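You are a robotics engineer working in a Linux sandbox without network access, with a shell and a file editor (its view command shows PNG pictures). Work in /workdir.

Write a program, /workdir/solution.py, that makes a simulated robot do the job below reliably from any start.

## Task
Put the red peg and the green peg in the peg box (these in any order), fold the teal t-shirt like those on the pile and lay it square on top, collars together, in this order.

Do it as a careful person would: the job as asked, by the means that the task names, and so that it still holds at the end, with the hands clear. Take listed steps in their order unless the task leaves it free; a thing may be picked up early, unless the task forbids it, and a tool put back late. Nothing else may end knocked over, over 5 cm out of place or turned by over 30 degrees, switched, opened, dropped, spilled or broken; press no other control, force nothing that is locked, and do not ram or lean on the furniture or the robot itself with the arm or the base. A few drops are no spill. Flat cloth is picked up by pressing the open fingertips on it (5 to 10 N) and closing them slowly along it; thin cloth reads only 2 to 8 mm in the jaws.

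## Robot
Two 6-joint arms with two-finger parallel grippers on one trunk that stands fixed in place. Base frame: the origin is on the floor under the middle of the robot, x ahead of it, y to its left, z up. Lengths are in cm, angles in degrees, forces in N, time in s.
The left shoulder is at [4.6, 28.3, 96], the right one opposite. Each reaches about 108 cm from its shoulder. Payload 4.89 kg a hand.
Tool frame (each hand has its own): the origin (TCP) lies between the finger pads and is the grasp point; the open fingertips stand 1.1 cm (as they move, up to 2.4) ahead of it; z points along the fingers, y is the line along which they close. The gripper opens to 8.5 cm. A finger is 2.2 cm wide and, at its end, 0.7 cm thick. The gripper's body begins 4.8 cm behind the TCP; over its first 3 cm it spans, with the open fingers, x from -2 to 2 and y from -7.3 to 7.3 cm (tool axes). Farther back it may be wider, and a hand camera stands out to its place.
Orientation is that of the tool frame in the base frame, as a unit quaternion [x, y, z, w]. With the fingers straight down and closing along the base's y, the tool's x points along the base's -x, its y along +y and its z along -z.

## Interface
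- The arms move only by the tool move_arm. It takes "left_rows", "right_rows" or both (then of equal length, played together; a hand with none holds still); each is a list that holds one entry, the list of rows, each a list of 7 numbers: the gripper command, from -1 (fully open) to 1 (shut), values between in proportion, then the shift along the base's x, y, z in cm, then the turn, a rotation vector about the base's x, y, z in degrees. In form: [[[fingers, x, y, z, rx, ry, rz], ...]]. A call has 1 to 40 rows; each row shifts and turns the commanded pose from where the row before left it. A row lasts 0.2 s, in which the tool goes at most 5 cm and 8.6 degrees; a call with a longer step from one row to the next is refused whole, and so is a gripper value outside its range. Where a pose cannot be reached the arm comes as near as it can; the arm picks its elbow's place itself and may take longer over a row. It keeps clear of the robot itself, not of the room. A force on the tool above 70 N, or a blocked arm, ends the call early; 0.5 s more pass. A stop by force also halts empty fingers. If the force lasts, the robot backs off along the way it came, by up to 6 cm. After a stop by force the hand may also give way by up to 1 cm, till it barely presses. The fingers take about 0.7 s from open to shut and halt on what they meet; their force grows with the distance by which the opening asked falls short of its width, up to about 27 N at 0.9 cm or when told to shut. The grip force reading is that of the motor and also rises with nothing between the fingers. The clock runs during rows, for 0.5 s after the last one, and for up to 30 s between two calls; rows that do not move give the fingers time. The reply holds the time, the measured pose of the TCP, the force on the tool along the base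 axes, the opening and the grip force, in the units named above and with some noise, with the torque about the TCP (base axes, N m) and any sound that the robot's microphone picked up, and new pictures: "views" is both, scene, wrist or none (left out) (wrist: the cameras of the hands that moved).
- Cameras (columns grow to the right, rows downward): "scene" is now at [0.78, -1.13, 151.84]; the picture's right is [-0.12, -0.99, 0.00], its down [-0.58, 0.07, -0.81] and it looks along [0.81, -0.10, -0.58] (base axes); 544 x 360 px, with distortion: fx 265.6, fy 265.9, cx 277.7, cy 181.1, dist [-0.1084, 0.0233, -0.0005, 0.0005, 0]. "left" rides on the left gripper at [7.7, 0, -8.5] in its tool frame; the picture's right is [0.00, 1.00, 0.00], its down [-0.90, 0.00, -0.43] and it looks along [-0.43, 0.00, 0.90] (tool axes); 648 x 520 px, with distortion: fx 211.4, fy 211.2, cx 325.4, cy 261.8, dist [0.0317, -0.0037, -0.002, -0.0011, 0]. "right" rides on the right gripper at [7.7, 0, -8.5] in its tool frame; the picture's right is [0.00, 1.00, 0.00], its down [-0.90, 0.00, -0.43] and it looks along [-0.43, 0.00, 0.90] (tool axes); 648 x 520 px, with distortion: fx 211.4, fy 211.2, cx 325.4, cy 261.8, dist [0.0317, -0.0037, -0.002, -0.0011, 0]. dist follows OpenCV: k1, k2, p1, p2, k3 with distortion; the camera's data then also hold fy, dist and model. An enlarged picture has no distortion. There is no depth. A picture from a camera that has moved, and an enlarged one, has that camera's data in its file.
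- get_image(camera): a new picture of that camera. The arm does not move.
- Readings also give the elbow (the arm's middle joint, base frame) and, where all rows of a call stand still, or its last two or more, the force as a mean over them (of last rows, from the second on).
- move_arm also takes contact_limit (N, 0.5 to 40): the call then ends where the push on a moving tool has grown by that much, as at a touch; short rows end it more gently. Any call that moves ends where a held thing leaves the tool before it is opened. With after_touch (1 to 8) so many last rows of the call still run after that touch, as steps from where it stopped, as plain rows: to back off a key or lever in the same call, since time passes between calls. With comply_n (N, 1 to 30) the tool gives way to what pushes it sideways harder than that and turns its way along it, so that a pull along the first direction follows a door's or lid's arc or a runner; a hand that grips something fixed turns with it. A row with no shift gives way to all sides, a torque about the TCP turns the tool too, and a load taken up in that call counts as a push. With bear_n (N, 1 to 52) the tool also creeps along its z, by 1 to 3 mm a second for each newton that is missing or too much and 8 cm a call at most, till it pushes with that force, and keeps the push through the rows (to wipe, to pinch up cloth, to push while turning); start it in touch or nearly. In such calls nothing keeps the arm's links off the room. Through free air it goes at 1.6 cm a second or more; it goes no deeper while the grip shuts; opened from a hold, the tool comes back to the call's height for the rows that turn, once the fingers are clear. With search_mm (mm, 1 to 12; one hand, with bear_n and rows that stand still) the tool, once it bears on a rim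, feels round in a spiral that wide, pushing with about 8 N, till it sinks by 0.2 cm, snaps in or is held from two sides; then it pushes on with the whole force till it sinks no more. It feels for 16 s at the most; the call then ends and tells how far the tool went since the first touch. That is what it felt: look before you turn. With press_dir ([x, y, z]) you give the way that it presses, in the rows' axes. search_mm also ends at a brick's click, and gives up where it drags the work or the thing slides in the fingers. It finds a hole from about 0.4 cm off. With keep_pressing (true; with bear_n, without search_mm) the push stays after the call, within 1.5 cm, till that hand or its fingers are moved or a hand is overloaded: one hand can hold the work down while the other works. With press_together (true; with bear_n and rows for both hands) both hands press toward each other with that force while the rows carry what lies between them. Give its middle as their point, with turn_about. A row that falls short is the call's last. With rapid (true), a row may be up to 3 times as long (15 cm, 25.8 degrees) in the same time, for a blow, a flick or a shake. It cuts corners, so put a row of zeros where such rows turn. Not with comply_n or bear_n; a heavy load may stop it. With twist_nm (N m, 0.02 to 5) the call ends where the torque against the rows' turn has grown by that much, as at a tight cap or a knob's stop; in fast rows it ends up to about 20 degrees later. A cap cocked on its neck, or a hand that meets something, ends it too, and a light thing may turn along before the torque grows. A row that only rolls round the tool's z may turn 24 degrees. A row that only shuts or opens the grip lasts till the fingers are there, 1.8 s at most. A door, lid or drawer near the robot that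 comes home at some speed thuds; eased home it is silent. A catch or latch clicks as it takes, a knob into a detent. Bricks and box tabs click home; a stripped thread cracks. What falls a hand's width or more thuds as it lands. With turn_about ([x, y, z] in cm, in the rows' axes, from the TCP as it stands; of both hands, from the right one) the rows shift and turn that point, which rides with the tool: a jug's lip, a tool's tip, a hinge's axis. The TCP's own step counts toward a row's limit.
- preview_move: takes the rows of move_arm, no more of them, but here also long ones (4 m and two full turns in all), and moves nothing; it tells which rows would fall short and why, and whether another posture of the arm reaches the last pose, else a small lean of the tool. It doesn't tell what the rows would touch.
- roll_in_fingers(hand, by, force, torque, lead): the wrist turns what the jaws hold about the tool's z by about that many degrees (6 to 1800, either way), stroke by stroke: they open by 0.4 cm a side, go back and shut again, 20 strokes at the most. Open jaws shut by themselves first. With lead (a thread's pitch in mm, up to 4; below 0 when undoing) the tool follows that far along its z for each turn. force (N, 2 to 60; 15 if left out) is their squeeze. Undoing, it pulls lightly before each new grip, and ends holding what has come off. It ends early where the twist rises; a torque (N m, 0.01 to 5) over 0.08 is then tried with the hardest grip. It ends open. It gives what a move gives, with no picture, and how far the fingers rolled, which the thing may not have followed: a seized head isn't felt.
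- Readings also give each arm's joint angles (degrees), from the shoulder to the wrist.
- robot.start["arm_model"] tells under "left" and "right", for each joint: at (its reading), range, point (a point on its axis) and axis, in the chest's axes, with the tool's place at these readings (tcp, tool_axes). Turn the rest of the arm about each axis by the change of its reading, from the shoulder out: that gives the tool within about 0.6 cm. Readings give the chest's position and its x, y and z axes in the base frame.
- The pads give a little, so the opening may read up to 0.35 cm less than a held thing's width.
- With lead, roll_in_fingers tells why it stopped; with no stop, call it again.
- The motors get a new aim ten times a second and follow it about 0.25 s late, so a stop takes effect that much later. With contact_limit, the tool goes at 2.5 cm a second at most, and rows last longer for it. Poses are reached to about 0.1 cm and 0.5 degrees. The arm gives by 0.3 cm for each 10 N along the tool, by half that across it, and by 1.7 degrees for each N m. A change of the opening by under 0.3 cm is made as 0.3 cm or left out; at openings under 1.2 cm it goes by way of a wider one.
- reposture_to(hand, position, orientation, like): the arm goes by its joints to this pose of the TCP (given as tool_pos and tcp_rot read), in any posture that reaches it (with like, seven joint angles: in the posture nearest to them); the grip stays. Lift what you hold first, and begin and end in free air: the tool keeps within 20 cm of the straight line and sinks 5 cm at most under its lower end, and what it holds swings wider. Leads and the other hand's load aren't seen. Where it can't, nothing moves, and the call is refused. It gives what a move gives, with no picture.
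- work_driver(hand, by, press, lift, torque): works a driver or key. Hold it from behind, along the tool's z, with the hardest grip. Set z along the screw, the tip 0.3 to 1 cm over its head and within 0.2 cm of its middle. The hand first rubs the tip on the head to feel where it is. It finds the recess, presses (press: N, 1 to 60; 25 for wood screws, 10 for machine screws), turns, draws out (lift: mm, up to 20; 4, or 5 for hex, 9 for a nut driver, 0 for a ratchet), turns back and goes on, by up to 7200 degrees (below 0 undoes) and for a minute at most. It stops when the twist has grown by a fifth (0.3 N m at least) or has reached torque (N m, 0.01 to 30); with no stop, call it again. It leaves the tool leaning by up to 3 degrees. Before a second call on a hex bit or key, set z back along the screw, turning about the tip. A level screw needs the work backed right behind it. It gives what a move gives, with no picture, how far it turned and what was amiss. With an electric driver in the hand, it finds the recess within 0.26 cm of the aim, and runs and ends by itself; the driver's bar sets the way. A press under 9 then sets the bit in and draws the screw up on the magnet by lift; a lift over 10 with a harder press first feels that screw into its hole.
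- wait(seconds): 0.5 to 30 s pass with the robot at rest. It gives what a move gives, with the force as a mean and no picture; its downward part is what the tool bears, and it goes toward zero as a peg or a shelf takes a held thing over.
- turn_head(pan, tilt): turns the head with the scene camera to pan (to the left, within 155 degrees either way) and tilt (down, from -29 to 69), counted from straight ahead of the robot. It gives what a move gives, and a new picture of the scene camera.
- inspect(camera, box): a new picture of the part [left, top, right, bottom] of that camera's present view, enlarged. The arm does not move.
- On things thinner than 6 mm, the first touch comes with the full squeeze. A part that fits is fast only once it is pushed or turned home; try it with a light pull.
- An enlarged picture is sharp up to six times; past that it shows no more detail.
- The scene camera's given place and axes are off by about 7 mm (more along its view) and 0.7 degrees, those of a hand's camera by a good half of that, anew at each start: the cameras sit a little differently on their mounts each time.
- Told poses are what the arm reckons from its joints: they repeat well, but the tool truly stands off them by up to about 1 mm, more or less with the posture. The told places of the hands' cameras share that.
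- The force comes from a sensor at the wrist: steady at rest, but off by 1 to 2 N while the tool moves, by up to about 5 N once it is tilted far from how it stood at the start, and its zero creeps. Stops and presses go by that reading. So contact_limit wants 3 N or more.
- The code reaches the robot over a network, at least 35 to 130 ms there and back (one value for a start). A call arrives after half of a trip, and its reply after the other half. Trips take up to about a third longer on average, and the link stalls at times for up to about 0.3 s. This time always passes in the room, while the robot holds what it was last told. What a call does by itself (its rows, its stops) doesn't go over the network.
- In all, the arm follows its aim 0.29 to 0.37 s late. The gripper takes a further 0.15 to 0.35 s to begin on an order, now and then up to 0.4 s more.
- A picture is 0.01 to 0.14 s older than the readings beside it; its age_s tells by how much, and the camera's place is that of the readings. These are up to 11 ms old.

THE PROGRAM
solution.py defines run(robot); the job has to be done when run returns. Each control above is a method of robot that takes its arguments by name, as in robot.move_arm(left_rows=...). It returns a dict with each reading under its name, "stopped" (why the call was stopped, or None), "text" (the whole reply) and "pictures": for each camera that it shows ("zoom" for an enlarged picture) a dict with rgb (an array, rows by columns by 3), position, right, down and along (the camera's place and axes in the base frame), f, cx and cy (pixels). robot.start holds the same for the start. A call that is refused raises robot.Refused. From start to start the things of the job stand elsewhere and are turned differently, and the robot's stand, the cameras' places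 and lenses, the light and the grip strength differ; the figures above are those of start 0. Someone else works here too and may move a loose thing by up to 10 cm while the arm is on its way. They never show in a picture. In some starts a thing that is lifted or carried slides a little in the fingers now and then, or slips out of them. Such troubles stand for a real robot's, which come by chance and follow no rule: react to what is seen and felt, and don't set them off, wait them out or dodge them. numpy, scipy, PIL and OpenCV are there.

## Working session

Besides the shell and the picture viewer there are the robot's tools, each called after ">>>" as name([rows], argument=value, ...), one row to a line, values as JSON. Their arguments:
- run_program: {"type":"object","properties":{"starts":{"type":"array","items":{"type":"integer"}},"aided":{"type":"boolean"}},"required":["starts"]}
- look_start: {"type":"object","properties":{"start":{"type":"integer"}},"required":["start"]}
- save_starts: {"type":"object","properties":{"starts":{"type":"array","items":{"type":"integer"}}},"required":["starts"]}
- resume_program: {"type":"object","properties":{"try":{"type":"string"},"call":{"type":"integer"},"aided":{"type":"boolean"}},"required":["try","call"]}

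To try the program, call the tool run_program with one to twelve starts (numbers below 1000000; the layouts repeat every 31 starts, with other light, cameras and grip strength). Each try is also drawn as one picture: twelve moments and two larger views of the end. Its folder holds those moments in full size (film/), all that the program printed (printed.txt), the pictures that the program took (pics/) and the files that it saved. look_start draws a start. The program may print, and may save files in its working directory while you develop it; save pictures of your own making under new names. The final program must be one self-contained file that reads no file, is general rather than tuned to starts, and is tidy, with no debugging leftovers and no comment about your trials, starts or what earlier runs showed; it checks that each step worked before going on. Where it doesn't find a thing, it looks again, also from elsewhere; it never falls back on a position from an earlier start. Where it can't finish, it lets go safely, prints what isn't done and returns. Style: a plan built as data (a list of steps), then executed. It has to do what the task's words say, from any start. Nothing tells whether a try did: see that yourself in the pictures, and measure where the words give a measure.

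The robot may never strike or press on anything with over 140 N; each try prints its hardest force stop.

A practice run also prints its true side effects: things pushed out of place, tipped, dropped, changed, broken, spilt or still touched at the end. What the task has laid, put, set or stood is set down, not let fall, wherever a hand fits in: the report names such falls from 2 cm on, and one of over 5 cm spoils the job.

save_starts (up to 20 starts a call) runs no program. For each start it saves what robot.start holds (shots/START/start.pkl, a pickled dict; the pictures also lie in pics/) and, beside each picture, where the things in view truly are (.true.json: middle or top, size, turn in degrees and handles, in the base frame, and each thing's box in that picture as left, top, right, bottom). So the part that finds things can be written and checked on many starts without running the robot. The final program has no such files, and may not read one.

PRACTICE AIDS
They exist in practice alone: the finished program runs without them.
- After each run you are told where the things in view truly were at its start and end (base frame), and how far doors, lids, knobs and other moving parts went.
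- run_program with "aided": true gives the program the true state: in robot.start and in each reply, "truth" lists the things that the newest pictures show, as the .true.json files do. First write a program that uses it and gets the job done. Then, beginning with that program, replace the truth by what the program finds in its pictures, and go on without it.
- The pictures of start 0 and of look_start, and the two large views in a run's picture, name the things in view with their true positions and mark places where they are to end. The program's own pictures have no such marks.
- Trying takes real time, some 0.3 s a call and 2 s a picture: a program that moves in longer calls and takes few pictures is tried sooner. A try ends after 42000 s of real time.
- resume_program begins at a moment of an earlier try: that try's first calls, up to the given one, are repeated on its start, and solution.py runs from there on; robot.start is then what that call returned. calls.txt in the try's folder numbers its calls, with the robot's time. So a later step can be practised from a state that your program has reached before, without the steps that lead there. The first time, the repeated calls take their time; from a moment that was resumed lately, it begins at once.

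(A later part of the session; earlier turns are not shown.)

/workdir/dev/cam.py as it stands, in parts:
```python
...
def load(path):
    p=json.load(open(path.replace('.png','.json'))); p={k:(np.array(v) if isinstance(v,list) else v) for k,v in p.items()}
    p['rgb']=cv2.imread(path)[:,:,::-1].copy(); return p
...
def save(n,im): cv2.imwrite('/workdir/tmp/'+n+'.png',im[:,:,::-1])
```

View /workdir/tmp/a.png

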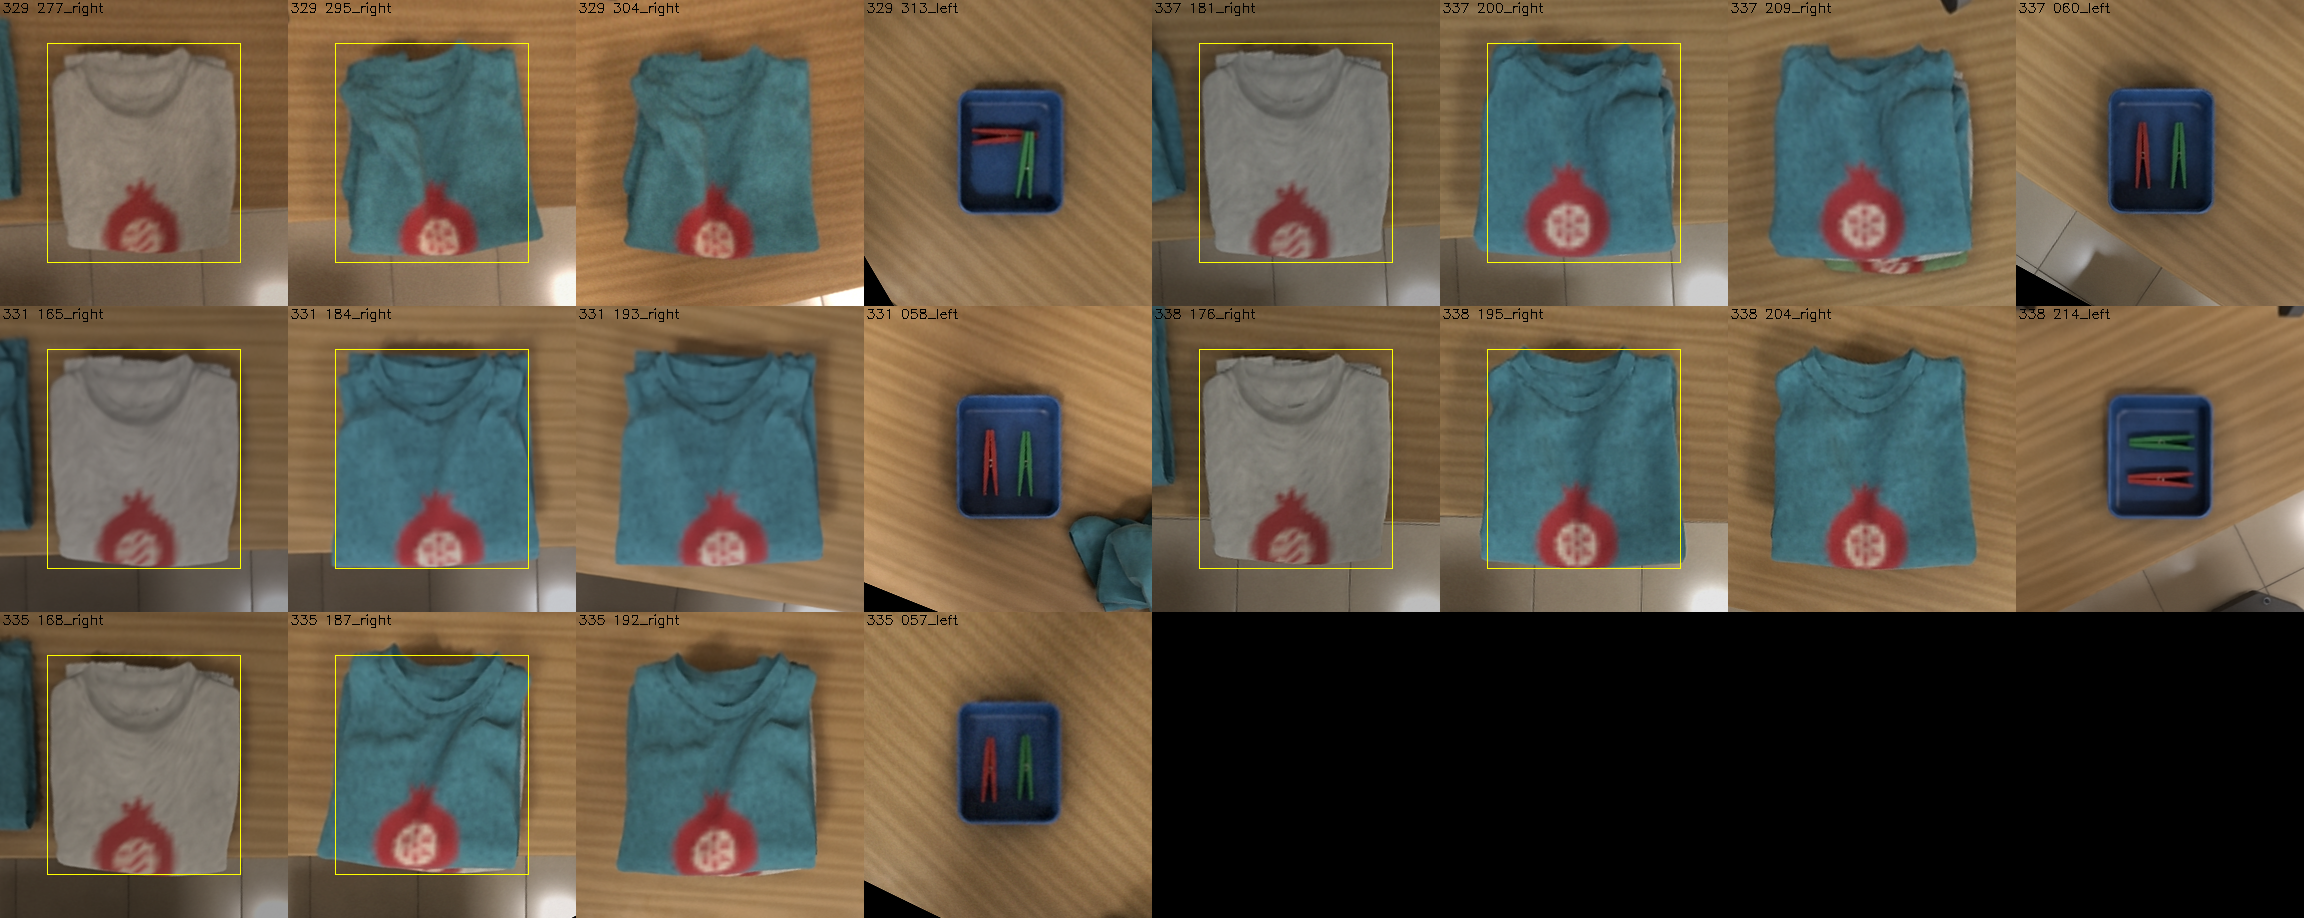

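```bash
cd /workdir/runs; cat 023_start331/printed.txt | tail -5; wc -l 023_start331/calls.txt; sed -n '1,4p' 023_start331/calls.txt | cut -c1-250; echo ...; tail -48 023_start331/calls.txt | cut -c1-250; ls 023_start331/pics/*.png | xargs -n1 basename | tr '\n' ' '
```

```text
bring the pile within reach: stopped in row 2 (right hand): the held thing left the tool; the commanded pose is now the measured one
Done.
161 023_start331/calls.txt
1 0.1 s get_image
2 0.5 s get_image
3 2.8 s move_arm
4 4.1 s turn_head
...
114 220.6 s move_arm
115 230.3 s move_arm
116 233.6 s move_arm
117 233.7 s get_image
118 236.7 s move_arm
119 238.4 s move_arm
120 239.6 s move_arm
121 242.6 s move_arm
122 242.7 s get_image
123 245.7 s move_arm
124 245.8 s get_image
125 248.2 s move_arm
126 250.2 s move_arm
127 253.0 s move_arm
128 254.9 s move_arm
129 255.0 s get_image
130 257.6 s move_arm
131 259.6 s move_arm
132 261.5 s move_arm
133 262.4 s move_arm
134 263.9 s move_arm
135 264.0 s get_image
136 266.3 s move_arm
137 266.3 s get_image
138 269.1 s move_arm
139 270.6 s move_arm
140 271.7 s move_arm
141 275.6 s move_arm
142 277.6 s move_arm
143 277.7 s get_image
144 277.8 s get_image
145 281.5 s move_arm
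146 285.4 s move_arm
147 287.1 s move_arm
148 288.4 s move_arm
149 291.1 s move_arm
150 291.2 s get_image
151 292.6 s move_arm
152 292.6 s get_image
153 295.3 s move_arm
154 299.0 s move_arm
155 301.5 s move_arm
156 301.5 s get_image
157 303.8 s move_arm
158 306.5 s move_arm
159 308.6 s move_arm
160 308.7 s get_image
161 310.7 s move_arm
000_left.png 000_right.png 000_scene.png 001_left.png 002_right.png 004_scene.png 005_scene.png 007_left.png 012_left.png 014_left.png 017_left.png 023_left.png 030_left.png 032_left.png 035_left.png 037_right.png 040_left.png 046_left.png 053_left.png 056_left.png 058_left.png 060_right.png 063_right.png 065_right.png 071_right.png 073_left.png 082_right.png 093_right.png 097_left.png 109_left.png 125_left.png 137_left.png 139_left.png 145_left.png 151_left.png 153_right.png 158_right.png 165_right.png 167_left.png 174_left.png 175_right.png 182_right.png 184_right.png 188_right.png 193_right.png 
```

View /workdir/runs/023_start331/film.png

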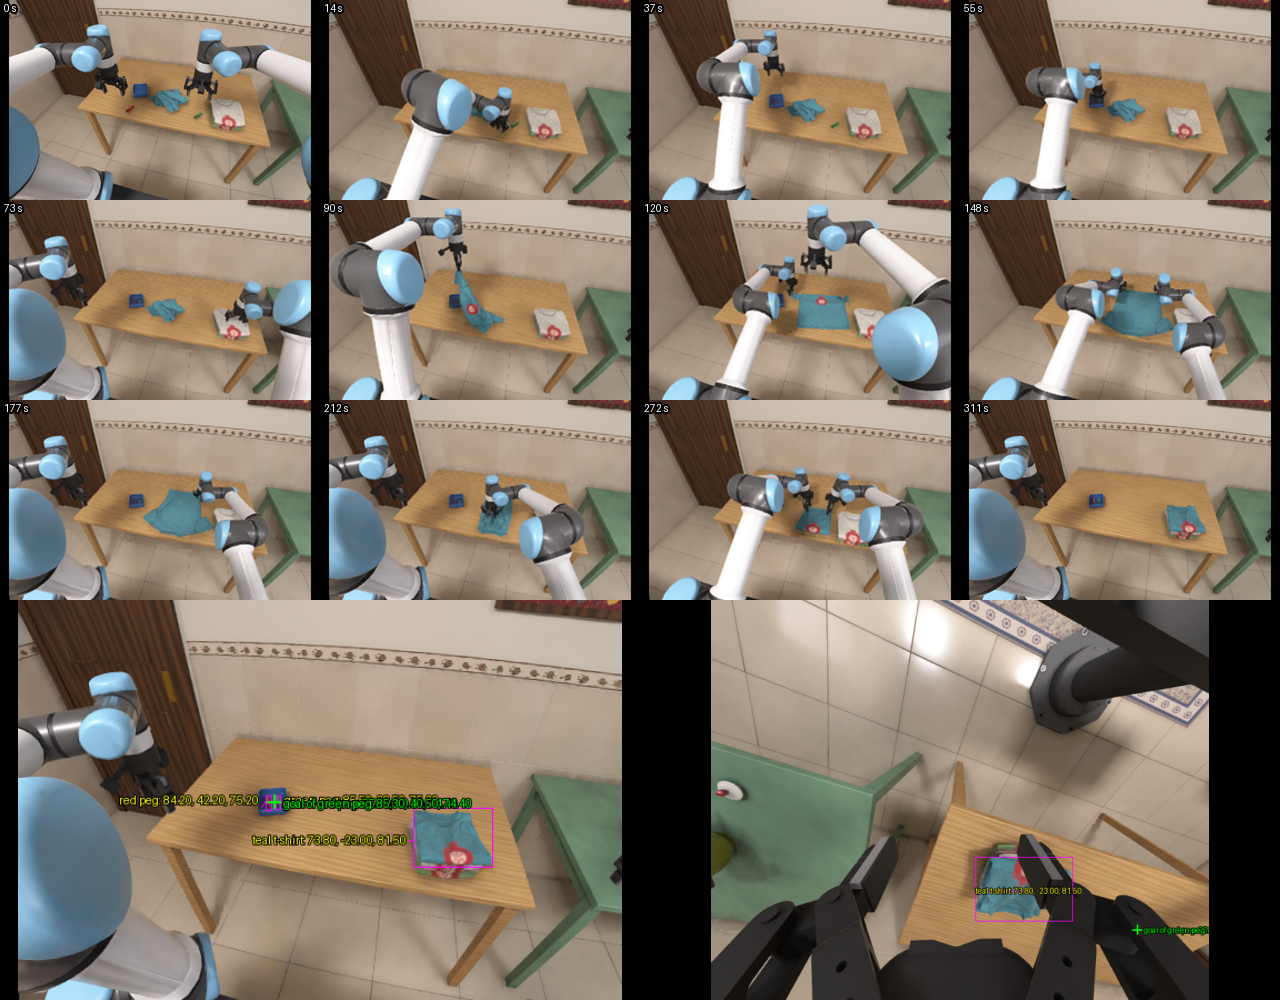

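View /workdir/runs/023_start329/film.png

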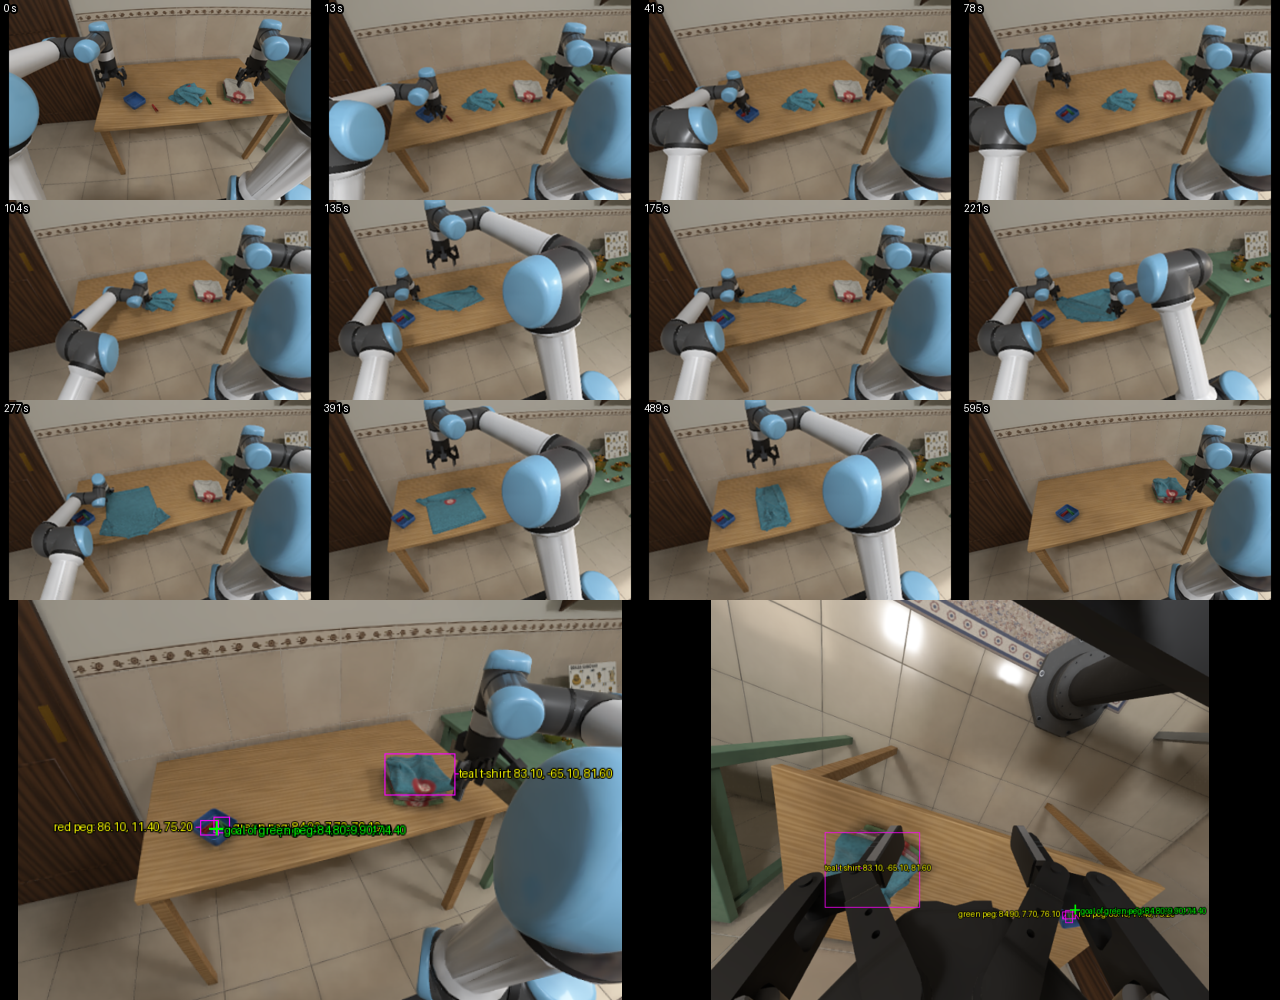

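```bash
cd /workdir/dev; rm -f ../tmp/a.png; python - <<'EOF'
import cam,cv2,numpy as np
r=[]
for n in ('065_right','071_right','151_left','153_right','158_right','165_right','184_right','193_right'):
    p=cam.load(f'../runs/023_start331/pics/{n}.png'); im=cv2.resize(p['rgb'],(486,390)).copy()
    cv2.putText(im,n+' '+str(np.round(p['position']).astype(int)),(2,16),0,.55,(255,0,0),1); r.append(im)
cam.save('a',np.vstack([np.hstack(r[:4]),np.hstack(r[4:])]))
EOF
cd ..; grep -n -i -E "truth|debug|start [0-9]|run 0|trial|open\(|pickle|savez|imwrite" solution.py; python -m pyflakes solution.py 2>&1 | head -3; md5sum solution.py runs/022_start313/solution.py runs/023_start339/solution.py
```

```text
python3.13: No module named pyflakes
006ca46f0ca05ef2371e554289e77749  solution.py
006ca46f0ca05ef2371e554289e77749  runs/022_start313/solution.py
006ca46f0ca05ef2371e554289e77749  runs/023_start339/solution.py
```

View /workdir/tmp/a.png

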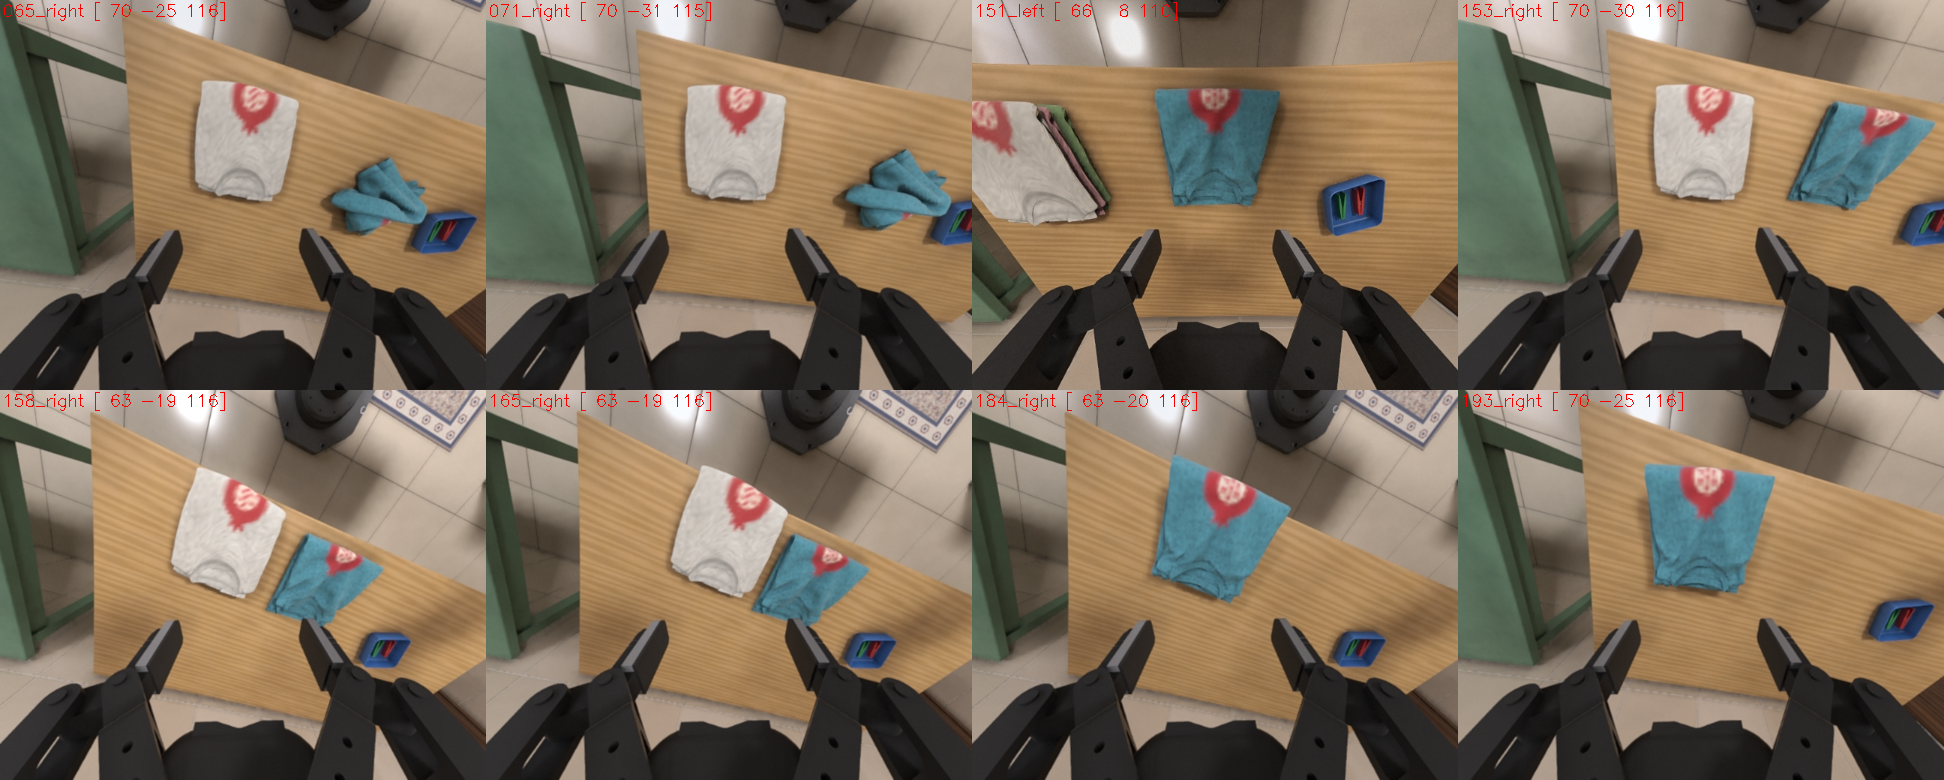

